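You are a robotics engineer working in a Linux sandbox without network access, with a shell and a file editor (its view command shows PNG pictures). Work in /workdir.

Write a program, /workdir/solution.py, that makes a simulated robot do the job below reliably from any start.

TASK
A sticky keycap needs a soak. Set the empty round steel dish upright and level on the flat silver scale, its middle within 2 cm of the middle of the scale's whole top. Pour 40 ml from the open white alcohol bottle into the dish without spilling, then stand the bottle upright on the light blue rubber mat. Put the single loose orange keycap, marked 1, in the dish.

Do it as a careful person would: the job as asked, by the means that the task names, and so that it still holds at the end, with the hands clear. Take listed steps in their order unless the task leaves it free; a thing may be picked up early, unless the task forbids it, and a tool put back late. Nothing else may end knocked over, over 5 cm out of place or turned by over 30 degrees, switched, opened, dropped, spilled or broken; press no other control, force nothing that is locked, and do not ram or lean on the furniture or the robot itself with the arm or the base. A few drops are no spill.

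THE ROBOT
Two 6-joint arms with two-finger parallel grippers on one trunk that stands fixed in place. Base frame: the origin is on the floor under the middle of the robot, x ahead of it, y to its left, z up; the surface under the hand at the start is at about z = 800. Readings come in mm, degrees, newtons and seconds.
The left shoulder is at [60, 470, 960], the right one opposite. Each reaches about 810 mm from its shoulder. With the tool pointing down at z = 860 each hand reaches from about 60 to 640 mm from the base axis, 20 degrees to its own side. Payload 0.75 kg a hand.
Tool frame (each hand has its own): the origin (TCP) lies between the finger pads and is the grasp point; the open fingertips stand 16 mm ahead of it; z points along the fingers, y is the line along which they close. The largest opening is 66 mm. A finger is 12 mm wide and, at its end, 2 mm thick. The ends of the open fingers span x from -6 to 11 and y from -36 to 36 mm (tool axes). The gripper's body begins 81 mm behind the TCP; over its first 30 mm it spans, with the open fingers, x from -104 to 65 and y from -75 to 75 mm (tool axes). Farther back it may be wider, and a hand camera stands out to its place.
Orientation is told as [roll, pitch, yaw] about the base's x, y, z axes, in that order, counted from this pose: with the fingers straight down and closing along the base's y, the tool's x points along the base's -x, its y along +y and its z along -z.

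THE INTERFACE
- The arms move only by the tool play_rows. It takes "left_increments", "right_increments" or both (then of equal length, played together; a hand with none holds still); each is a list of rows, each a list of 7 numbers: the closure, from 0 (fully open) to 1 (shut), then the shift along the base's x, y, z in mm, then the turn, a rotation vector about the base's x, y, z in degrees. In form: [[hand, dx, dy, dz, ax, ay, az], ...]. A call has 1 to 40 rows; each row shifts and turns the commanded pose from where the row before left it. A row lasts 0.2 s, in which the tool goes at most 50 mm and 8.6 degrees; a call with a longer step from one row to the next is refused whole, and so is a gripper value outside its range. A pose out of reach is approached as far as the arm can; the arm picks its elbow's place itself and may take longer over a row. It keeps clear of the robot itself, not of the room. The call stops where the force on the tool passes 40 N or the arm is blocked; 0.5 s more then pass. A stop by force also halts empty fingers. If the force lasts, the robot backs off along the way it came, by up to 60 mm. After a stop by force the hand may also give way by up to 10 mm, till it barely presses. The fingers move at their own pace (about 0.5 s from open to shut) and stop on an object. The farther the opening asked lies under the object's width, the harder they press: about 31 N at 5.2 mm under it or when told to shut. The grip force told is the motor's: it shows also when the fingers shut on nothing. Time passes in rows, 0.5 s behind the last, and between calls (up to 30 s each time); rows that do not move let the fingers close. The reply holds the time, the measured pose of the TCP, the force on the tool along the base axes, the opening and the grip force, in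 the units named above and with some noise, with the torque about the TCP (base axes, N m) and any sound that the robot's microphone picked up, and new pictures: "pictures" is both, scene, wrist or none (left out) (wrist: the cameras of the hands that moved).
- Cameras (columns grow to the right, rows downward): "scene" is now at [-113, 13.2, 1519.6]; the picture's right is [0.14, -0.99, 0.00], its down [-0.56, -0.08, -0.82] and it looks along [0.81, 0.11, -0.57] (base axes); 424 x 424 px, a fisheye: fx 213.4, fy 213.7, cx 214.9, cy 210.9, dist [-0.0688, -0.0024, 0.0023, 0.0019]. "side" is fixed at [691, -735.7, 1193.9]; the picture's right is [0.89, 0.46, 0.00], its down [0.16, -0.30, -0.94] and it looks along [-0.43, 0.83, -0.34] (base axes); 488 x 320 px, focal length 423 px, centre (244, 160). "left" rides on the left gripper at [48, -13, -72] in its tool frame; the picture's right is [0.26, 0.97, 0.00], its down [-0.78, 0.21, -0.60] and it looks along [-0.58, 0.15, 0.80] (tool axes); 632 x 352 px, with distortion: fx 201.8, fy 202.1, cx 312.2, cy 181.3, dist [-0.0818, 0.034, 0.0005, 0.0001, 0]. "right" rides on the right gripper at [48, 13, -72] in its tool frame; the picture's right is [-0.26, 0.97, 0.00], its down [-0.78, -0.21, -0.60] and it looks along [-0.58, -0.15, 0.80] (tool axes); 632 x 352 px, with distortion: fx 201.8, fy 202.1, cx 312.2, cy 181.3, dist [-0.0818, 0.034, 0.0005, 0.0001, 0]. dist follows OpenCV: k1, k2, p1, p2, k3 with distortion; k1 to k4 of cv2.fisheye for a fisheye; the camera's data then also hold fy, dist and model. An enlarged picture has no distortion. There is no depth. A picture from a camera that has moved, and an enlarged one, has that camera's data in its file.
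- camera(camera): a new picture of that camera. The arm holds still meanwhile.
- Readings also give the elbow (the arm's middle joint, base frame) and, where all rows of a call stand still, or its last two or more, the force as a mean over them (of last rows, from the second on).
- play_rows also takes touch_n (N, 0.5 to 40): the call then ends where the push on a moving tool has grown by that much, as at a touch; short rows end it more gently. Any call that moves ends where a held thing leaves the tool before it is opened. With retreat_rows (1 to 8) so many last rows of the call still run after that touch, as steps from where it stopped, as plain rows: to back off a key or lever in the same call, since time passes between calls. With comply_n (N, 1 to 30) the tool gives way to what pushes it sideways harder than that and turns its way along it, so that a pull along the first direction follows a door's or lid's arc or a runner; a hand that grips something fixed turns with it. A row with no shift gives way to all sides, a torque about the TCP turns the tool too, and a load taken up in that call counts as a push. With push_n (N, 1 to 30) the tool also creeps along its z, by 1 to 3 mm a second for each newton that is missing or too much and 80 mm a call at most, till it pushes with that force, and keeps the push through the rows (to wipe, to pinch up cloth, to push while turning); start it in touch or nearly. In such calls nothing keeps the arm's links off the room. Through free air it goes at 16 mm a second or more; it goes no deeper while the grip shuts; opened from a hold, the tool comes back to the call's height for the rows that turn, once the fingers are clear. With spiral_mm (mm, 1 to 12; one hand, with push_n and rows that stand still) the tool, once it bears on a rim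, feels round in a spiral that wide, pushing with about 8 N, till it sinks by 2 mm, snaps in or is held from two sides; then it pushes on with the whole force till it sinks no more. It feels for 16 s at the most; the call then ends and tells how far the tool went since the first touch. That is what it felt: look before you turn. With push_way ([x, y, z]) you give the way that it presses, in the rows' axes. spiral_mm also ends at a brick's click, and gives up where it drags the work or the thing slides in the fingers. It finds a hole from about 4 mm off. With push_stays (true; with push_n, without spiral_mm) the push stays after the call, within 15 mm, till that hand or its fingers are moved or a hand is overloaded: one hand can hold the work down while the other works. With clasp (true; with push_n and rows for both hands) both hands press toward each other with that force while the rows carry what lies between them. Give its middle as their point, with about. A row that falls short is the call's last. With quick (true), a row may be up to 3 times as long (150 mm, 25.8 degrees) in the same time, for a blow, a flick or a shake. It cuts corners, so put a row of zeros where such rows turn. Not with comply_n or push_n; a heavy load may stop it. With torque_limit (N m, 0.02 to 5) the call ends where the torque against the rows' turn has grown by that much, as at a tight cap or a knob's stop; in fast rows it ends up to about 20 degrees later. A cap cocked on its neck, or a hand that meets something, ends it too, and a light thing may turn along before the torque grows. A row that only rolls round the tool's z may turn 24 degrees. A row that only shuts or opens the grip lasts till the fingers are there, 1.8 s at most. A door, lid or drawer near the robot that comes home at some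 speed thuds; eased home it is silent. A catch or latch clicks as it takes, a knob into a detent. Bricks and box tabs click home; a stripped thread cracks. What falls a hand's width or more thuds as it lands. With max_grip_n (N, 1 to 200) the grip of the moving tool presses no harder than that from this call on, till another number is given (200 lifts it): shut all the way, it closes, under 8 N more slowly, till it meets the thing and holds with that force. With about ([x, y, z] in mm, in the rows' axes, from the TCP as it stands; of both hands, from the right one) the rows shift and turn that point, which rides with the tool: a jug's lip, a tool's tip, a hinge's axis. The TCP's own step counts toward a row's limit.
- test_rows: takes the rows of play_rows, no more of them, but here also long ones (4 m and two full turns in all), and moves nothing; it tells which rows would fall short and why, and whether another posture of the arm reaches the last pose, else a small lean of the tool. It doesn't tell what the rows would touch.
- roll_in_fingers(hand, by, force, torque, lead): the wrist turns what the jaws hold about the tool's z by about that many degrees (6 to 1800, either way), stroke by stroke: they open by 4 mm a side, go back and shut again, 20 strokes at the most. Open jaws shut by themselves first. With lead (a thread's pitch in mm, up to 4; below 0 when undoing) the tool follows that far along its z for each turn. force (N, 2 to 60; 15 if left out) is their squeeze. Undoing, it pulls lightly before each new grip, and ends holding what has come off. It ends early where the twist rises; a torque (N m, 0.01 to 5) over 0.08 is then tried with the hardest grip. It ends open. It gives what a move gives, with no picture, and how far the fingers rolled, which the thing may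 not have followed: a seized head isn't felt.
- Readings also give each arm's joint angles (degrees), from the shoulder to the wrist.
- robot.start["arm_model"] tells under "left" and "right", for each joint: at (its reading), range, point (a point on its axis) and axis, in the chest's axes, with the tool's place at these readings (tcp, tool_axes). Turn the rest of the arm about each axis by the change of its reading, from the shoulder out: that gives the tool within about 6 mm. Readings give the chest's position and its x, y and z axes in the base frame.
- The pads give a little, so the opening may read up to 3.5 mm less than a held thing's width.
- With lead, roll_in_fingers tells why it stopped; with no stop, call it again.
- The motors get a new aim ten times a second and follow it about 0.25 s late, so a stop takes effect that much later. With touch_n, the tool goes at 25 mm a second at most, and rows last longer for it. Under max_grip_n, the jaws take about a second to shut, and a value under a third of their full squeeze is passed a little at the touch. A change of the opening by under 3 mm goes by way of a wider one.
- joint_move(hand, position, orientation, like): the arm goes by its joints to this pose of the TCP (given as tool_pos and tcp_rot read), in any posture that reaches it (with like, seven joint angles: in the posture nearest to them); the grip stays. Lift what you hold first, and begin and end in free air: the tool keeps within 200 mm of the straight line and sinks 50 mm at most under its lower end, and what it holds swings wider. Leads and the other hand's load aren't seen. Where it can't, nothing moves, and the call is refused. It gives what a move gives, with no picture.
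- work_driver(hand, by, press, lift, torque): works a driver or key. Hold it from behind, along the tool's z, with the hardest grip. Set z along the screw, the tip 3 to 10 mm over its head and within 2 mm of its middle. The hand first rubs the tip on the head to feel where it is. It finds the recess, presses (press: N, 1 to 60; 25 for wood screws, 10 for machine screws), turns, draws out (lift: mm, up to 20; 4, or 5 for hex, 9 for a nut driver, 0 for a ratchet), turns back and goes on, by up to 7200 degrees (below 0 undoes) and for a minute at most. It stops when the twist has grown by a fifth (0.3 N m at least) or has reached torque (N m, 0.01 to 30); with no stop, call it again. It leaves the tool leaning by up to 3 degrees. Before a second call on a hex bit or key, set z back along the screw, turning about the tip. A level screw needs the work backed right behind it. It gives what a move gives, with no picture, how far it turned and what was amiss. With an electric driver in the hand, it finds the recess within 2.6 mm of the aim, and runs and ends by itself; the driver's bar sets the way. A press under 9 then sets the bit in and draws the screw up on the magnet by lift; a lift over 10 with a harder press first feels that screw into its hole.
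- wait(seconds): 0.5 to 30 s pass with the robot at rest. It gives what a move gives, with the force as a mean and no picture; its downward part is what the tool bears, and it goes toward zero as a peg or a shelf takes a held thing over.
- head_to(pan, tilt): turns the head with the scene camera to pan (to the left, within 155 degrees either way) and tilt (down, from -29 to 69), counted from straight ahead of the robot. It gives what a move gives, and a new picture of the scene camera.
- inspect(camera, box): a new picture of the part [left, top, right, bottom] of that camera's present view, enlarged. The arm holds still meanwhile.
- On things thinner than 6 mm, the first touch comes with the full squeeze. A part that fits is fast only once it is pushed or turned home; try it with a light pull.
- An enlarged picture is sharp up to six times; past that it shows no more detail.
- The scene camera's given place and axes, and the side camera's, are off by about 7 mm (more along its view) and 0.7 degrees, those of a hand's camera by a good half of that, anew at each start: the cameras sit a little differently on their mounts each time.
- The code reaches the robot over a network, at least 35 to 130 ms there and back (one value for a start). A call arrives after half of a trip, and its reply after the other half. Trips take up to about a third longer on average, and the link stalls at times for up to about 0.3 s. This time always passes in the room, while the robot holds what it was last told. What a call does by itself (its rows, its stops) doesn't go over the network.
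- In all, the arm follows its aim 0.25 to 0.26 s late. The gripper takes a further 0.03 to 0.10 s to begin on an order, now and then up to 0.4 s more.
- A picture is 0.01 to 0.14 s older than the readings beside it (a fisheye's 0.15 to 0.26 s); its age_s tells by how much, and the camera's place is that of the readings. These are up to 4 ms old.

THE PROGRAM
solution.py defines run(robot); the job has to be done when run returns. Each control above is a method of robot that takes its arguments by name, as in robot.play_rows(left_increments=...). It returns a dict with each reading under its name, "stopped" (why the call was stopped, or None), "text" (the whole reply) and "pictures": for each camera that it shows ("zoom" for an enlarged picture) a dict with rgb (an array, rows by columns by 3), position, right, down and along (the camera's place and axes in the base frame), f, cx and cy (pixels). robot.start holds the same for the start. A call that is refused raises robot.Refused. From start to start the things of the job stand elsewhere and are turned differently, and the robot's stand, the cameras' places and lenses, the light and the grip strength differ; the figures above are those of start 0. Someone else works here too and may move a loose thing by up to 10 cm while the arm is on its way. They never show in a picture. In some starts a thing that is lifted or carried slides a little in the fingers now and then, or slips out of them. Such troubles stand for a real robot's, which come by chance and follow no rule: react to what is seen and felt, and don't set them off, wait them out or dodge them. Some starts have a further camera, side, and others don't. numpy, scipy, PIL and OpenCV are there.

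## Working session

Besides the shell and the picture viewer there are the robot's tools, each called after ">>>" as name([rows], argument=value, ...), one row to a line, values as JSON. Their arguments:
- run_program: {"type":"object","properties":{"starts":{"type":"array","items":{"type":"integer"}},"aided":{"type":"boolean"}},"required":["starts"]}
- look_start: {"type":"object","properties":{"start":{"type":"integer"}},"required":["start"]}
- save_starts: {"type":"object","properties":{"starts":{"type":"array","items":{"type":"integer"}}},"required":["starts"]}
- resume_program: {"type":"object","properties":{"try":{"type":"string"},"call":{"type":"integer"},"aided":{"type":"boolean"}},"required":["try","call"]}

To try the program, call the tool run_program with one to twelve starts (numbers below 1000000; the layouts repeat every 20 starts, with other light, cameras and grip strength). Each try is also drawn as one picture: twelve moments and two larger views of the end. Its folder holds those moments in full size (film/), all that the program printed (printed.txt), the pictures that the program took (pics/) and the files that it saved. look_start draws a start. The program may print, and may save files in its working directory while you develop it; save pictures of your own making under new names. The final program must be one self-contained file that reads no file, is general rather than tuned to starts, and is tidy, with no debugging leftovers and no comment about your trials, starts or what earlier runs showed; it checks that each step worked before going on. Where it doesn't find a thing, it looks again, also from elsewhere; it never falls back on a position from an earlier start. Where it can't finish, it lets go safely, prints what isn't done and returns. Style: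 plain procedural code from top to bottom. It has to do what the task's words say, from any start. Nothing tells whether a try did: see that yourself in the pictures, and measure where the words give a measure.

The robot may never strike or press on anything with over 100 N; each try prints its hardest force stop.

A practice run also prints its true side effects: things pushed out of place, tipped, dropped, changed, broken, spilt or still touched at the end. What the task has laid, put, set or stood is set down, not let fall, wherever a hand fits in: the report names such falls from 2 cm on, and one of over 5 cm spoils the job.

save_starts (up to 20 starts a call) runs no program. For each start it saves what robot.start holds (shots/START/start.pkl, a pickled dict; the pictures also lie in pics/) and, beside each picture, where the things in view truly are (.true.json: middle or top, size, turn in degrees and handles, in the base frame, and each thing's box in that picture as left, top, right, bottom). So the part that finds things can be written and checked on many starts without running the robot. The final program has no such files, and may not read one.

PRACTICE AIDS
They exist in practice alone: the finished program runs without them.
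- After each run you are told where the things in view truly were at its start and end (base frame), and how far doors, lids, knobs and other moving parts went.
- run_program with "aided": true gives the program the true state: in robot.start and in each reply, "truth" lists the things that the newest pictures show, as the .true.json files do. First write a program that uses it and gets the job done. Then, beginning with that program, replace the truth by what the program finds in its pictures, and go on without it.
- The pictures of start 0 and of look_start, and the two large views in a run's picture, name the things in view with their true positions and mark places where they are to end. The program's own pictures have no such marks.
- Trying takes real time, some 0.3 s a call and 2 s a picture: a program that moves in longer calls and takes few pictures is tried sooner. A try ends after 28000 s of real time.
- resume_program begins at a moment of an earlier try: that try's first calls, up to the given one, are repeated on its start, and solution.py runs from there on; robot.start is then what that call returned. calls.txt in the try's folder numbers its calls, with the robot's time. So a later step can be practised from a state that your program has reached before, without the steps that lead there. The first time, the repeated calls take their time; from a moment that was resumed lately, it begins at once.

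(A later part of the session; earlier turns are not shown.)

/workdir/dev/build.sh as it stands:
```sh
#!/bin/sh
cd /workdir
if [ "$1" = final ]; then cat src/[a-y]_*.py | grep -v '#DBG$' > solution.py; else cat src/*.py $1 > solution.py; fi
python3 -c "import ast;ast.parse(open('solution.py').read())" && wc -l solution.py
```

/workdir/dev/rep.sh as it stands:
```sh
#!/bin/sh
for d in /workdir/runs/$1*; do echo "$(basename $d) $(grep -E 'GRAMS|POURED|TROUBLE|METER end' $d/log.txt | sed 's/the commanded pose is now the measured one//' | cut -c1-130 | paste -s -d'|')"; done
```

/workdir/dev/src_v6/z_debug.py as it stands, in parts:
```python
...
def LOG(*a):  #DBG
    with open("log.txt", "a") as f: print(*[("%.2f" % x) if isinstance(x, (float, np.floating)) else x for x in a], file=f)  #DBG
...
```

```bash
cd /workdir; grep -rhoiE '"[a-z_]*(ml|liquid|fill|level|holds)[a-z_]*": *[^,]*' shots/0/pics/*.true.json runs/02[0-6]*/pics/*.json 2>/dev/null | sort | uniq -c | sort -rn | head
```

```text
(no output)
```

```bash
cd /workdir && cat dev/x_slip.py; cat > dev/x_lens.py <<'E'
_ms = mount_shift
_n = [0]
def mount_shift(views):
    shift, quality = _ms(views)
    _n[0] += 1
    return shift + (_n[0] == 2) * np.array([-1.6, -3.2, 7.0]), quality
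E
dev/build.sh dev/x_lens.py
```

```text
import sys
RNG = np.random.default_rng(int(time.time() * 1000) % 100000)
LEFT = {"dish": 1, "bottle": 2, "keycap": 1}
plain_go, plain_carry, STATE = go, carry, {}
def carry(bot, hand, goal):
    name = [n for n, g in GRIPS.items() if g is bot.arms[hand].grip][0]
    homeward = sys._getframe(1).f_code.co_name == "clear_hands"
    caller = sys._getframe(1).f_code.co_name
    STATE.update(at=None, count=0, name=name)
    if not homeward and caller not in STATE:
        STATE[caller] = True
        STATE.update(at=RNG.uniform(0.0, 1.0) ** 1.3 * apart(held_pose(bot, hand)[:3, 3], goal[:3, 3]), goal=goal)
    try: plain_carry(bot, hand, goal)
    finally: STATE.update(at=None)
def go(bot, hand, pose, pace=STEADY, within=np.inf):
    if STATE.get("at") is not None and held_pose(bot, hand)[2, 3] > 822 and apart((pose @ bot.arms[hand].load)[:3, 3], STATE["goal"][:3, 3]) <= STATE["at"] + 1:
        STATE.update(at=None)
        LOG("INJECT", STATE["name"], held_pose(bot, hand)[:3, 3])
        set_fingers(bot, hand, opening(bot, hand) + (9 if STATE["name"] != "dish" else 14))
        set_fingers(bot, hand, 0)
        if opening(bot, hand) < GRIPS[STATE["name"]].least and STATE["name"] != "bottle": raise RuntimeError("injected drop")
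    plain_go(bot, hand, pose, pace, within)
1359 solution.py
```

>>> run_program(starts=[127,99], aided=true)

```text
start 127: the program ran to its end; ended at 569 s after 500 calls; force stops 0; side effects: none; picture: runs/030_start127/film.png
truly, at the start (base frame, mm): rinsing dish middle [340.0, 260.0, 815.0], turned -166.0 degrees; parts scale pan top [368.0, 20.0, 818.0], turned -90.0 degrees; alcohol bottle middle [264.0, -168.0, 864.0], turned -115.0 degrees; silicone mat middle [590.0, -50.0, 801.0], turned -89.0 degrees; number keycap middle [330.0, -250.0, 804.0], turned -90.0 degrees; dish top [340.0, 260.0, 804.0], turned -166.0 degrees; parts scale tare button middle [264.0, -35.0, 819.0], slid to -0.0 (shut 0.0, open 2.0); parts scale middle [350.0, 20.0, 809.0], turned -90.0 degrees; board brush middle [515.0, -100.0, 807.0], turned -84.0 degrees; green row board middle [590.0, 20.0, 805.0], turned -87.0 degrees; pair of tweezers middle [600.0, -263.0, 804.0], turned -6.0 degrees; leg middle [592.0, -267.0, 804.0], turned to -0.0 degrees (shut 0.0, open 4.0)
truly, at the end (base frame, mm): rinsing dish middle [349.0, 18.0, 833.0], turned 171.0 degrees; parts scale pan top [368.0, 20.0, 818.0], turned -90.0 degrees; alcohol bottle middle [582.0, -152.0, 867.0], turned -140.0 degrees; silicone mat middle [590.0, -50.0, 801.0], turned -89.0 degrees; number keycap middle [354.0, 24.0, 826.0], turned -119.0 degrees; dish top [349.0, 18.0, 822.0], turned 171.0 degrees
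truly, parts that move: parts scale tare button slides from 0 (shut) to 2 (open) mm: -0 at the start, -0 to -0 on the way, -0 at the end; leg turns from 0 (shut) to 4 (open) degrees: -0 at the start, -0 to -0 on the way, -0 at the end; solder spool turns from 0 (shut) to 360 (open) degrees: 0 at the start, 0 to 0 on the way, 0 at the end; reflow plate dial turns from 0 (shut) to 180 (open) degrees: 0 at the start, 0 to 0 on the way, 0 at the end
Trouble: the right arm was stopped: stopped in row 4 (right hand): the held thing left the tool; the commanded pose is now the measured one
All is done.

start 99: the program ran to its end; ended at 526 s after 463 calls; force stops 0; side effects: none; picture: runs/030_start99/film.png
truly, at the start (base frame, mm): rinsing dish middle [472.0, 392.0, 815.0], turned -164.0 degrees; parts scale pan top [418.0, 120.0, 818.0], turned -90.0 degrees; alcohol bottle middle [291.0, -15.0, 864.0], turned -23.0 degrees; silicone mat middle [640.0, 50.0, 801.0], turned -89.0 degrees; number keycap middle [380.0, -150.0, 804.0], turned -90.0 degrees; dish top [472.0, 392.0, 804.0], turned -164.0 degrees; parts scale tare button middle [314.0, 65.0, 819.0], slid to -0.0 (shut 0.0, open 2.0); parts scale middle [400.0, 120.0, 809.0], turned -90.0 degrees; board brush middle [565.0, 0.0, 807.0], turned -84.0 degrees; pair of tweezers middle [650.0, -163.0, 804.0], turned -6.0 degrees; leg middle [642.0, -167.0, 804.0], turned to -0.0 degrees (shut 0.0, open 4.0); green row board middle [640.0, 120.0, 805.0], turned -87.0 degrees
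truly, at the end (base frame, mm): rinsing dish middle [401.0, 117.0, 833.0], turned 171.0 degrees; parts scale pan top [418.0, 120.0, 818.0], turned -90.0 degrees; alcohol bottle middle [631.0, -54.0, 867.0], turned -62.0 degrees; silicone mat middle [640.0, 50.0, 801.0], turned -89.0 degrees; number keycap middle [408.0, 123.0, 826.0], turned -121.0 degrees; dish top [401.0, 117.0, 822.0], turned 171.0 degrees
truly, parts that move: parts scale tare button slides from 0 (shut) to 2 (open) mm: -0 at the start, -0 to -0 on the way, -0 at the end; leg turns from 0 (shut) to 4 (open) degrees: -0 at the start, -0 to -0 on the way, -0 at the end; solder spool turns from 0 (shut) to 360 (open) degrees: 0 at the start, 0 to 0 on the way, 0 at the end
All is done.
```

```bash
cd /workdir; dev/rep.sh 030; for s in 127 99; do echo == $s; grep -nE "RESTS|TROUBLE|take keycap|take bottle|^keycap|plan|search keycap|right fingers|set down" runs/030_start$s/log.txt | cut -c1-190; done; grep -n -B8 -A3 TROUBLE runs/030_start127/log.txt | cut -c1-200; grep -n -B4 -A10 RESTS runs/030_start99/log.txt | cut -c1-200 | head -40
```

```text
030_start127 METER end [70, 71, 71, 71, 71, 71, 71, 72] 279.10|POURED 30|TROUBLE the right arm was stopped: stopped in row 4 (right hand): the held thing left the tool; |GRAMS 32 565.40
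030_start99 METER end [71, 71, 72] 298.80|POURED 31|GRAMS 32 521.80
== 127
5:right fingers 66.00 66.00 0.00
76:set down [-0.1 -1.7 -0.5] true [([347.0, 19.0, 834.0], 1, [818.0, 850.0]), ([264.0, -168.0, 864.0], 0, [800.0, 928.0]), ([330.0, -250.0, 804.0], 0, [800.0, 809.0])]
86:right fingers 66.00 66.00 0.10
90:take bottle 0 [ 274.3 -173.6  800. ] [ 274.8 -174.6  801.5] 0.79
93:take bottle 1 [ 274.8 -174.6  801.5] [ 274.8 -174.1  800.5] 0.72
96:take bottle 2 [ 274.8 -174.1  800.5] [ 274.8 -174.1  800. ] 0.65
101:take bottle 2 [ 274.8 -174.1  800. ] [ 274.8 -173.6  801. ] 0.65
102:right fingers 0 44.90 24.60
320:set down [ 2.4  1.4 -1. ] true [([348.0, 18.0, 833.0], 0, [818.0, 849.0]), ([581.0, -153.0, 867.0], 1, [803.0, 932.0]), ([330.0, -250.0, 804.0], 0, [800.0, 809.0])]
321:right fingers 66.00 66.00 0.00
331:search keycap [ 341.  -255.9  800.    -2.9    0. ] None [0.35, 2.11]
332:right fingers 66.00 66.00 0.00
336:keycap [(array([ 341. , -255.5,  800. ,   -1.2,    0. ]), np.float64(0.2603494118985436)), (array([ 341. , -255.8,  800. ,   -2.9,    0. ]), np.float64(0.3503172627952205))] true ([330.0
337:plan [358.4  12.8 833. ] 0.00 grasp -1.17 30.00 goal 58.28 30.00 [820. 852. 852. 852. 852. 852. 852. 852. 852. 852. 852. 878. 886. 886. 886. 886. 886. 886. 886. 886. 853.] 103
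338:right fingers 28 28.10 0.00
342:take keycap 0 [ 341.  -255.5  800.    -1.2    0. ] [ 340.8 -255.8  800.     1.2    0. ] 0.37
345:take keycap 0 [ 340.8 -255.8  800.     1.2    0. ] [ 340.9 -255.8  800.     0.7    0. ] 0.39
349:take keycap 1 [ 340.9 -255.8  800.     0.7    0. ] [ 341.1 -255.8  800.    -0.5    0. ] 0.32
351:RESTS [0. 0. 5.]
357:take keycap 2 [ 341.1 -255.8  800.    -0.5    0. ] [ 340.8 -255.8  800.    -2.     0. ] 0.28
358:right fingers 0 16.60 12.00
374:TROUBLE the right arm was stopped: stopped in row 4 (right hand): the held thing left the tool; the commanded pose is now the measured one
377:right fingers 28 28.10 0.10
385:search keycap [ 330.6 -268.6  800.    33.5    0. ] None [0.78, 2.53]
386:right fingers 66.00 66.00 0.00
390:keycap [(array([ 330.3, -268.2,  800. ,   21.6,    0. ]), np.float64(0.2019270522111717)), (array([ 330.6, -268.6,  800. ,   33.4,    0. ]), np.float64(0.7688036723242033))] true ([319.0
391:plan [358.4  12.8 833. ] 0.00 grasp 21.64 30.00 goal 58.28 30.00 [820. 852. 852. 852. 852. 852. 852. 852. 852. 852. 852. 852. 886. 886. 886. 886. 886. 886. 886. 886. 853.] 102
392:right fingers 28 28.10 0.10
396:take keycap 0 [ 330.3 -268.2  800.    21.6    0. ] [ 330.5 -268.3  800.    17.6    0. ] 0.49
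399:take keycap 1 [ 330.5 -268.3  800.    17.6    0. ] [ 330.5 -268.4  800.    20.4    0. ] 0.35
402:RESTS [0.  0.  3.6]
409:take keycap 2 [ 330.5 -268.4  800.    20.4    0. ] [ 330.1 -268.6  800.    20.4    0. ] 0.30
416:take keycap 2 [ 330.1 -268.6  800.    20.4    0. ] [ 330.4 -268.5  800.    20.2    0. ] 0.28
417:right fingers 0 16.90 10.80
485:set down [-2.2  0.8 -2.7] true [([348.0, 18.0, 833.0], 0, [818.0, 849.0]), ([582.0, -152.0, 867.0], 0, [803.0, 931.0]), ([353.0, 25.0, 831.0], 1, [826.0, 836.0])]
486:right fingers 28 27.80 0.00
== 99
5:right fingers 66.00 66.00 0.00
82:set down [ 1.2 -1.7  2. ] true [([400.0, 118.0, 834.0], 1, [818.0, 849.0]), ([291.0, -15.0, 864.0], 0, [800.0, 928.0]), ([380.0, -150.0, 804.0], 0, [800.0, 809.0])]
92:right fingers 66.00 66.00 0.10
96:take bottle 0 [287.9 -16.8 800. ] [288.4 -16.3 800.5] 0.77
99:take bottle 1 [288.4 -16.3 800.5] [287.9 -16.3 800.5] 0.73
105:take bottle 2 [287.9 -16.3 800.5] [288.9 -16.8 801. ] 0.68
106:right fingers 0 44.60 32.90
331:set down [ 0.6 -1.7 -2.3] true [([400.0, 118.0, 833.0], 0, [818.0, 849.0]), ([632.0, -55.0, 867.0], 1, [803.0, 931.0]), ([380.0, -150.0, 804.0], 0, [800.0, 809.0])]
332:right fingers 66.00 66.00 0.10
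342:search keycap [ 378.6 -151.1  800.    -1.     0. ] None [0.34]
343:right fingers 66.00 66.00 0.00
347:keycap [(array([ 378.8, -150.7,  800. ,    0. ,    0. ]), np.float64(0.2620256007533653)), (array([ 378.6, -151.1,  800. ,   -1. ,    0. ]), np.float64(0.3429420714496476))] true ([380.0
348:plan [397.9 117.6 833. ] 0.00 grasp 90.02 30.00 goal 60.10 35.00 [820. 852. 852. 852. 852. 852. 852. 852. 852. 852. 852. 886. 886. 886. 886. 886. 886. 886. 886. 853.] 89
349:right fingers 28 28.10 0.00
353:take keycap 0 [ 378.8 -150.7  800.     0.     0. ] [ 378.6 -150.8  800.     1.1    0. ] 0.37
356:take keycap 1 [ 378.6 -150.8  800.     1.1    0. ] [ 378.6 -150.9  800.     1.2    0. ] 0.31
359:RESTS [0.  0.  6.3]
366:take keycap 2 [ 378.6 -150.9  800.     1.2    0. ] [ 379.7 -151.1  800.    -0.4    0. ] 0.30
367:right fingers 0 15.80 10.10
430:set down [-0.6 -0.3 -2.1] true [([400.0, 118.0, 833.0], 0, [818.0, 849.0]), ([631.0, -54.0, 867.0], 0, [803.0, 931.0]), ([407.0, 124.0, 831.0], 5, [825.0, 836.0])]
431:right fingers 28 27.70 0.00
366-right look [-0.1 -0.4 -0.2 -0.1  0.1  0. ] offset [18.6 -8.5  6.6] [ 3.  -1.2 -2. ]
367-carry [ 340.6 -249.   832. ] off [-1.9 -2.5 -2.  -0.2  0.5 -0.1] true ([329.0, -249.0, 835.0], 1, [831.0, 840.0])
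368-right t 434.00 rows 3 to [ 338.9 -238.8  856.8] miss [ 0.3 -1.   0.  -0.2 -0.  -0.3] F [ -6.  -10.3   1.8] j [ 54.   5. 135. -48.  28.  93.] w 16.60 
369-right look [-0.3  0.3 -0.1 -0.   0.1  0. ] offset [18.4 -8.2  6.4] [ 3.  -1.2 -2.1]
370-carry [ 341.4 -238.8  832. ] off [ 0.2 -0.4  0.1 -0.1 -0.1 -0.2] true ([332.0, -237.0, 837.0], 1, [833.0, 842.0])
371-right t 436.60 rows 3 to [ 340.  -225.1  856.8] miss [-0.1 -1.5 -0.1  0.  -0.1  0. ] F [-6.8 -9.6  2.6] j [ 55.   6. 133. -47.  27.  90.] w 16.30 
372-right look [-0.4 -0.3 -0.3 -0.1  0.2  0. ] offset [18.  -8.5  6.1] [ 3.  -0.9 -2.1]
373-carry [ 342.6 -225.   832. ] off [-0.4 -1.5 -0.2 -0.   0.1  0.1] true ([332.0, -225.0, 836.0], 10, [829.0, 842.0])
374:TROUBLE the right arm was stopped: stopped in row 4 (right hand): the held thing left the tool; the commanded pose is now the measured one
375-swing lowest 1104.00 room 21.90
376-left t 441.20 rows 6 to [ 250.  480. 1120.] miss [ 3.8 -0.6 -1.4 -0.2  1.   0.1] F [ 0.4 -1.2  6.6] j [  5. -33. 108.   0. 103.  -1.] w 65.50 
377-right fingers 28 28.10 0.10
355-right look [-1.1  0.3 -0.2  0.2  0.1  0.3] offset [-8.4 -4.5  1.4] [-1.3  2.1 -3.1]
356-take keycap 1 [ 378.6 -150.8  800.     1.1    0. ] [ 378.6 -150.9  800.     1.2    0. ] 0.31
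357-right t 441.30 rows 4 to [ 378.6 -153.5  819.9] miss [ 2.5 -0.7  4.8  0.5 -0.7 -0. ] F [ -9.3 -11.5  12.3] j [ 34.  25. 112.  51.  34. -94.] w 28.40 
358-right t 442.50 rows 2 to [ 378.6 -153.5  819.9] miss [ 3.1 -0.   4.8  0.4 -0.6 -0.3] F [-11.6 -15.6  16.3] j [ 34.  25. 112.  51.  34. -94.] w 28.70 
359:RESTS [0.  0.  6.3]
360-right t 443.70 rows 2 to [ 378.6 -153.5  826.2] miss [ 2.5 -0.  -1.4 -0.1 -0.3 -0.4] F [-0.3 -5.9  0.6] j [ 34.  24. 111.  49.  34. -92.] w 27.70 
361-right t 444.90 rows 2 to [ 378.6 -153.5  826.2] miss [-3.8  3.  -1.5 -0.1  0.4  0.4] F [11.2  7.8 -4. ] j [ 34.  24. 111.  49.  34. -92.] w 27.70 
362-right t 446.40 rows 3 to [ 378.6 -153.5  826.2] miss [-2.4  0.1 -1.5 -0.1  0.4  0.3] F [ 7.6  7.5 -5.8] j [ 34.  24. 111.  49.  34. -92.] w 28.10 
363-right t 447.60 rows 2 to [ 378.6 -153.5  826.2] miss [-0.5 -0.5 -1.4 -0.1  0.   0.1] F [ 0.7  1.7 -4.5] j [ 34.  24. 111.  49.  34. -92.] w 28.10 
364-right t 448.80 rows 2 to [ 378.6 -153.5  826.2] miss [-0.2 -0.5 -1.  -0.1  0.   0. ] F [-0.7 -1.3 -6. ] j [ 34.  24. 111.  49.  34. -92.] w 28.10 
365-right look [-0.4  0.2  0.   0.1 -0.1  0.1] offset [-8.8 -4.3  1.4] [-1.3  2.  -3.2]
366-take keycap 2 [ 378.6 -150.9  800.     1.2    0. ] [ 379.7 -151.1  800.    -0.4    0. ] 0.30
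367-right fingers 0 15.80 10.10
368-right t 453.90 rows 4 to [ 379.1 -153.4  858.1] miss [ 0.2 -1.7 -3.8 -0.3 -0.1 -0.4] F [-0.5 -0.6 -8.6] j [ 33.  20. 110.  45.  38. -86.] w 15.80 
369-right look [ 0.2  0.  -0.2 -0.1 -0.1 -0.1] offset [-8.6 -4.3  1.1] [-1.2  2.1 -3.1]
```

```bash
cd /workdir && cat > dev/x_lost.py <<'E'
_lv, _take, _blind = locate_view, take, [0]
def locate_view(view, bench_map):
    if _blind[0] > 0:
        _blind[0] -= 1
        return None
    return _lv(view, bench_map)
_seen = set()
def take(bot, hand, name, thing, grasp, find):
    if name not in _seen:
        _seen.add(name)
        _blind[0] = 1 if int(bot.robot.start["left_tool_pos"][0] * 10) % 2 or name != "bottle" else 2
        LOG("INJECT blind", name, _blind[0])
    _take(bot, hand, name, thing, grasp, find)
E
dev/build.sh dev/x_lost.py
```

```text
1366 solution.py
```

>>> run_program(starts=[107,108,127], aided=true)

```text
start 107: the program ran to its end; ended at 552 s after 471 calls; force stops 0; side effects: none; picture: runs/031_start107/film.png
truly, at the start (base frame, mm): rinsing dish middle [340.0, 260.0, 815.0], turned -166.0 degrees; parts scale pan top [368.0, 20.0, 818.0], turned -90.0 degrees; alcohol bottle middle [264.0, -168.0, 864.0], turned -115.0 degrees; silicone mat middle [590.0, -50.0, 801.0], turned -89.0 degrees; number keycap middle [330.0, -250.0, 804.0], turned -90.0 degrees; dish top [340.0, 260.0, 804.0], turned -166.0 degrees; parts scale tare button middle [264.0, -35.0, 819.0], slid to -0.0 (shut 0.0, open 2.0); parts scale middle [350.0, 20.0, 809.0], turned -90.0 degrees; board brush middle [515.0, -100.0, 807.0], turned -84.0 degrees; pair of tweezers middle [600.0, -262.0, 804.0], turned -6.0 degrees; leg middle [592.0, -267.0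, 804.0], turned to -0.0 degrees (shut 0.0, open 4.0); green row board middle [590.0, 20.0, 805.0], turned -87.0 degrees
truly, at the end (base frame, mm): rinsing dish middle [346.0, 20.0, 833.0], turned 161.0 degrees; parts scale pan top [368.0, 20.0, 818.0], turned -90.0 degrees; alcohol bottle middle [582.0, -152.0, 867.0], turned -145.0 degrees; silicone mat middle [590.0, -50.0, 801.0], turned -89.0 degrees; number keycap middle [347.0, 27.0, 826.0], turned -123.0 degrees; dish top [346.0, 20.0, 822.0], turned 161.0 degrees
truly, parts that move: parts scale tare button slides from 0 (shut) to 2 (open) mm: -0 at the start, -0 to -0 on the way, -0 at the end; leg turns from 0 (shut) to 4 (open) degrees: -0 at the start, -0 to -0 on the way, -0 at the end; solder spool turns from 0 (shut) to 360 (open) degrees: 0 at the start, 0 to 0 on the way, 0 at the end; reflow plate dial turns from 0 (shut) to 180 (open) degrees: 0 at the start, 0 to 0 on the way, 0 at the end
Trouble: the dish was not where it had been seen
Trouble: the keycap was not where it had been seen
All is done.

start 108: the program ran to its end; ended at 559 s after 509 calls; force stops 0; side effects: none; picture: runs/031_start108/film.png
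truly, at the start (base frame, mm): rinsing dish middle [435.0, 409.0, 815.0], turned 39.0 degrees; parts scale pan top [368.0, 120.0, 818.0], turned -90.0 degrees; alcohol bottle middle [442.0, -128.0, 864.0], turned -7.0 degrees; silicone mat middle [590.0, 50.0, 801.0], turned -89.0 degrees; number keycap middle [330.0, -150.0, 804.0], turned -90.0 degrees; dish top [435.0, 409.0, 804.0], turned 39.0 degrees; parts scale tare button middle [264.0, 65.0, 819.0], slid to -0.0 (shut 0.0, open 2.0); parts scale middle [350.0, 120.0, 809.0], turned -90.0 degrees; board brush middle [515.0, 0.0, 807.0], turned -84.0 degrees; pair of tweezers middle [600.0, -162.0, 804.0], turned -6.0 degrees; leg middle [592.0, -167.0, 804.0], turned to -0.0 degrees (shut 0.0, open 4.0); green row board middle [590.0, 120.0, 805.0], turned -87.0 degrees; lid middle [630.0, 490.0, 808.0], turned -90.0 degrees; iron lead middle [677.0, 332.0, 807.0]; lid middle [720.0, 490.0, 845.0], turned -90.0 degrees; flux jar middle [720.0, 490.0, 824.0], turned -90.0 degrees
truly, at the end (base frame, mm): rinsing dish middle [348.0, 119.0, 833.0], turned -4.0 degrees; parts scale pan top [368.0, 120.0, 818.0], turned -90.0 degrees; alcohol bottle middle [582.0, -52.0, 867.0], turned -16.0 degrees; silicone mat middle [590.0, 50.0, 801.0], turned -89.0 degrees; number keycap middle [355.0, 132.0, 826.0], turned -123.0 degrees; dish top [348.0, 119.0, 822.0], turned -4.0 degrees
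truly, parts that move: parts scale tare button slides from 0 (shut) to 2 (open) mm: -0 at the start, -0 to -0 on the way, -0 at the end; leg turns from 0 (shut) to 4 (open) degrees: -0 at the start, -0 to -0 on the way, -0 at the end; solder spool turns from 0 (shut) to 360 (open) degrees: 0 at the start, 0 to 0 on the way, 0 at the end; reflow plate dial turns from 0 (shut) to 180 (open) degrees: 0 at the start, 0 to 0 on the way, 0 at the end
Trouble: the bottle was not where it had been seen
Trouble: the bottle was not where it had been seen
All is done.

start 127: the program ran to its end; ended at 500 s after 450 calls; force stops 0; side effects: none; picture: runs/031_start127/film.png
truly, at the start (base frame, mm): rinsing dish middle [340.0, 260.0, 815.0], turned -166.0 degrees; parts scale pan top [368.0, 20.0, 818.0], turned -90.0 degrees; alcohol bottle middle [264.0, -168.0, 864.0], turned -115.0 degrees; silicone mat middle [590.0, -50.0, 801.0], turned -89.0 degrees; number keycap middle [330.0, -250.0, 804.0], turned -90.0 degrees; dish top [340.0, 260.0, 804.0], turned -166.0 degrees; parts scale tare button middle [264.0, -35.0, 819.0], slid to -0.0 (shut 0.0, open 2.0); parts scale middle [350.0, 20.0, 809.0], turned -90.0 degrees; board brush middle [515.0, -100.0, 807.0], turned -84.0 degrees; green row board middle [590.0, 20.0, 805.0], turned -87.0 degrees; pair of tweezers middle [600.0, -263.0, 804.0], turned -6.0 degrees; leg middle [592.0, -267.0, 804.0], turned to -0.0 degrees (shut 0.0, open 4.0)
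truly, at the end (base frame, mm): rinsing dish middle [349.0, 19.0, 833.0], turned 173.0 degrees; parts scale pan top [368.0, 20.0, 818.0], turned -90.0 degrees; alcohol bottle middle [582.0, -153.0, 867.0], turned -142.0 degrees; silicone mat middle [590.0, -50.0, 801.0], turned -89.0 degrees; number keycap middle [349.0, 22.0, 826.0], turned -122.0 degrees; dish top [349.0, 19.0, 822.0], turned 173.0 degrees
truly, parts that move: parts scale tare button slides from 0 (shut) to 2 (open) mm: -0 at the start, -0 to -0 on the way, -0 at the end; leg turns from 0 (shut) to 4 (open) degrees: -0 at the start, -0 to -0 on the way, -0 at the end; solder spool turns from 0 (shut) to 360 (open) degrees: 0 at the start, 0 to 0 on the way, 0 at the end; reflow plate dial turns from 0 (shut) to 180 (open) degrees: 0 at the start, 0 to 0 on the way, 0 at the end
Trouble: the keycap was not where it had been seen
All is done.
```

```bash
cd /workdir && dev/rep.sh 031; for s in 107 108 127; do echo == $s; grep -nE -A14 "INJECT" runs/031_start$s/log.txt | grep -E "INJECT|look|take|TROUBLE" | cut -c1-170; done
```

```text
031_start107 TROUBLE the dish was not where it had been seen|METER end [69, 69, 70, 70, 70, 71, 71, 71, 71, 72] 315.60|POURED 32|TROUBLE the keycap was not where it had been seen|GRAMS 33 548.50
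031_start108 TROUBLE the bottle was not where it had been seen|TROUBLE the bottle was not where it had been seen|METER end [71, 71, 71, 71, 72] 343.20|POURED 32|GRAMS 33 555.70
031_start127 METER end [71, 72] 273.40|POURED 31|TROUBLE the keycap was not where it had been seen|GRAMS 32 496.30
== 107
12:INJECT blind dish 1
16-left look LOST offset [0. 0. 0.] [0. 0. 0.]
17-take dish 0 [331.5 268.8 800. ] [343.8 261.2 800. ] 0.83
19-left look [ 5.8  2.4 -1.4  2.3 -0.9 -5.8] offset [-6.4  9.9 -1.4] [-0.7 -0.8  6.2]
20-take dish 0 [331.5 268.8 800. ] [330.  267.5 800. ] 0.75
22-left look [-0.6 -1.2 -0.1 -0.1  0.  -0.2] offset [-7.   8.7 -1.4] [-0.6 -0.6  6.4]
23-take dish 1 [330.  267.5 800. ] None 0.10
24-TROUBLE the dish was not where it had been seen
116:INJECT blind bottle 1
120-right look LOST offset [0. 0. 0.] [0. 0. 0.]
121-take bottle 0 [ 260.1 -160.   800. ] [ 275.6 -174.   799. ] 0.71
123-right look [ 8.6 -1.2  1.8 -0.4  1.6  4.5] offset [-6.9 12.8  2.8] [-4.6  0.3 -1.3]
124-take bottle 0 [ 260.1 -160.   800. ] [ 260.1 -161.5  801.5] 0.80
126-right look [ 0.7  2.6  2.   1.1 -0.6 -0.1] offset [-6.2 15.4  4.7] [-4.2 -0.8 -1.7]
127-take bottle 1 [ 260.1 -161.5  801.5] [ 259.6 -160.5  800.5] 0.71
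129-right look [ 0.3  1.5  1.6  0.7 -0.3 -0.4] offset [-5.9 16.8  6.3] [-3.8 -1.5 -1.7]
130-take bottle 2 [ 259.6 -160.5  800.5] [ 259.6 -160.5  800.5] 0.73
365:INJECT blind keycap 1
369-right look LOST offset [ 2.9  2.3 -3.8] [ 0.9  3.8 -2.1]
370-take keycap 0 [ 327.2 -241.2  800.    -0.2    0. ] None 1.83
371-TROUBLE the keycap was not where it had been seen
== 108
12:INJECT blind dish 1
16-left look LOST offset [0. 0. 0.] [0. 0. 0.]
17-take dish 0 [448.8 407.5 800. ] [432.  409.8 800. ] 0.70
19-left look [-2.4  0.5  0.4 -1.2 -0.9  1.4] offset [14.4 -1.7  0.4] [ 1.1  0.7 -1.6]
20-take dish 0 [448.8 407.5 800. ] [448.2 407.2 800. ] 0.79
22-left look [ 0.4  0.5 -0.   0.2 -0.1  0.2] offset [14.8 -1.2  0.4] [ 1.1  0.5 -1.8]
23-take dish 1 [448.2 407.2 800. ] [447. 406. 800.] 0.61
25-left look [-0.1  0.5 -0.3  0.1 -0.   0.1] offset [14.7 -0.8  0.1] [ 1.1  0.4 -1.9]
26-take dish 2 [447. 406. 800.] [447.8 406.8 800. ] 0.58
96:INJECT blind bottle 2
100-right look LOST offset [0. 0. 0.] [0. 0. 0.]
101-take bottle 0 [ 452.6 -130.4  800. ] None 0.20
102-TROUBLE the bottle was not where it had been seen
393:INJECT blind keycap 1
397-right look LOST offset [7.5 0.5 3.7] [-2.  -0.7  5.2]
398-take keycap 0 [ 339.8 -150.9  800.    -0.1    0. ] [ 328.8 -158.7  800.     1.     0. ] 0.45
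400-right look [-5.  -7.3  3.1  2.5 -2.7 -0.9] offset [13.6  1.1  6.8] [ 0.9 -3.1  4.7]
401-take keycap 0 [ 339.8 -150.9  800.    -0.1    0. ] [ 339.7 -150.6  800.    -1.8    0. ] 0.40
403-right look [ 0.4  0.2 -0.6 -0.1  0.2 -0.1] offset [13.9  1.3  6.2] [ 0.8 -3.   4.9]
404-take keycap 1 [ 339.7 -150.6  800.    -1.8    0. ] [ 339.6 -150.8  800.    -0.7    0. ] 0.34
407-right look [ 0.5  0.1 -0.1 -0.2 -0.  -0.1] offset [14.4  1.4  6.1] [ 0.8 -2.8  5. ]
== 127
12:INJECT blind dish 1
16-left look LOST offset [0. 0. 0.] [0. 0. 0.]
17-take dish 0 [350.  254.5 800. ] [341.5 258.5 800. ] 0.70
19-left look [ 3.6 -1.3 -0.9  2.3  0.2 -6.3] offset [12.1 -5.3 -0.9] [-1.5 -0.1  6.5]
20-take dish 1 [350.  254.5 800. ] [350.2 254.8 800. ] 0.63
22-left look [-0.9 -0.8 -0.2 -0.1  0.  -0.1] offset [11.2 -6.2 -1.1] [-1.5  0.1  6.6]
23-take dish 2 [350.2 254.8 800. ] [349.8 254.5 800. ] 0.52
26-left look [ 0.3  0.7  0.   0.2 -0.1  0.2] offset [11.6 -5.5 -1.1] [-1.5 -0.2  6.5]
87:INJECT blind bottle 2
91-right look LOST offset [0. 0. 0.] [0. 0. 0.]
92-take bottle 0 [ 274.3 -173.6  800. ] [ 275.8 -175.1  797.5] 0.78
94-right look LOST offset [-1.5  1.5  2.5] [0. 0. 0.]
95-take bottle 1 [ 274.3 -173.6  800. ] [ 268.8 -174.1  797.5] 0.74
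97-right look [4.6 0.6 1.  2.2 0.5 3.6] offset [8.6 2.6 6. ] [-3.3 -2.2 -1.7]
98-take bottle 2 [ 274.3 -173.6  800. ] [ 274.8 -174.1  800.5] 0.69
101-right look [ 0.8  1.  -0.3  0.1 -0.3 -0.1] offset [9.4 3.6 5.6] [-3.  -2.4 -1.8]
333:INJECT blind keycap 1
337-right look LOST offset [ 16.5 -12.6  -3.9] [ 1.9  2.4 -1.7]
338-take keycap 0 [ 341.  -255.5  800.    -1.2    0. ] None 1.62
339-TROUBLE the keycap was not where it had been seen
```

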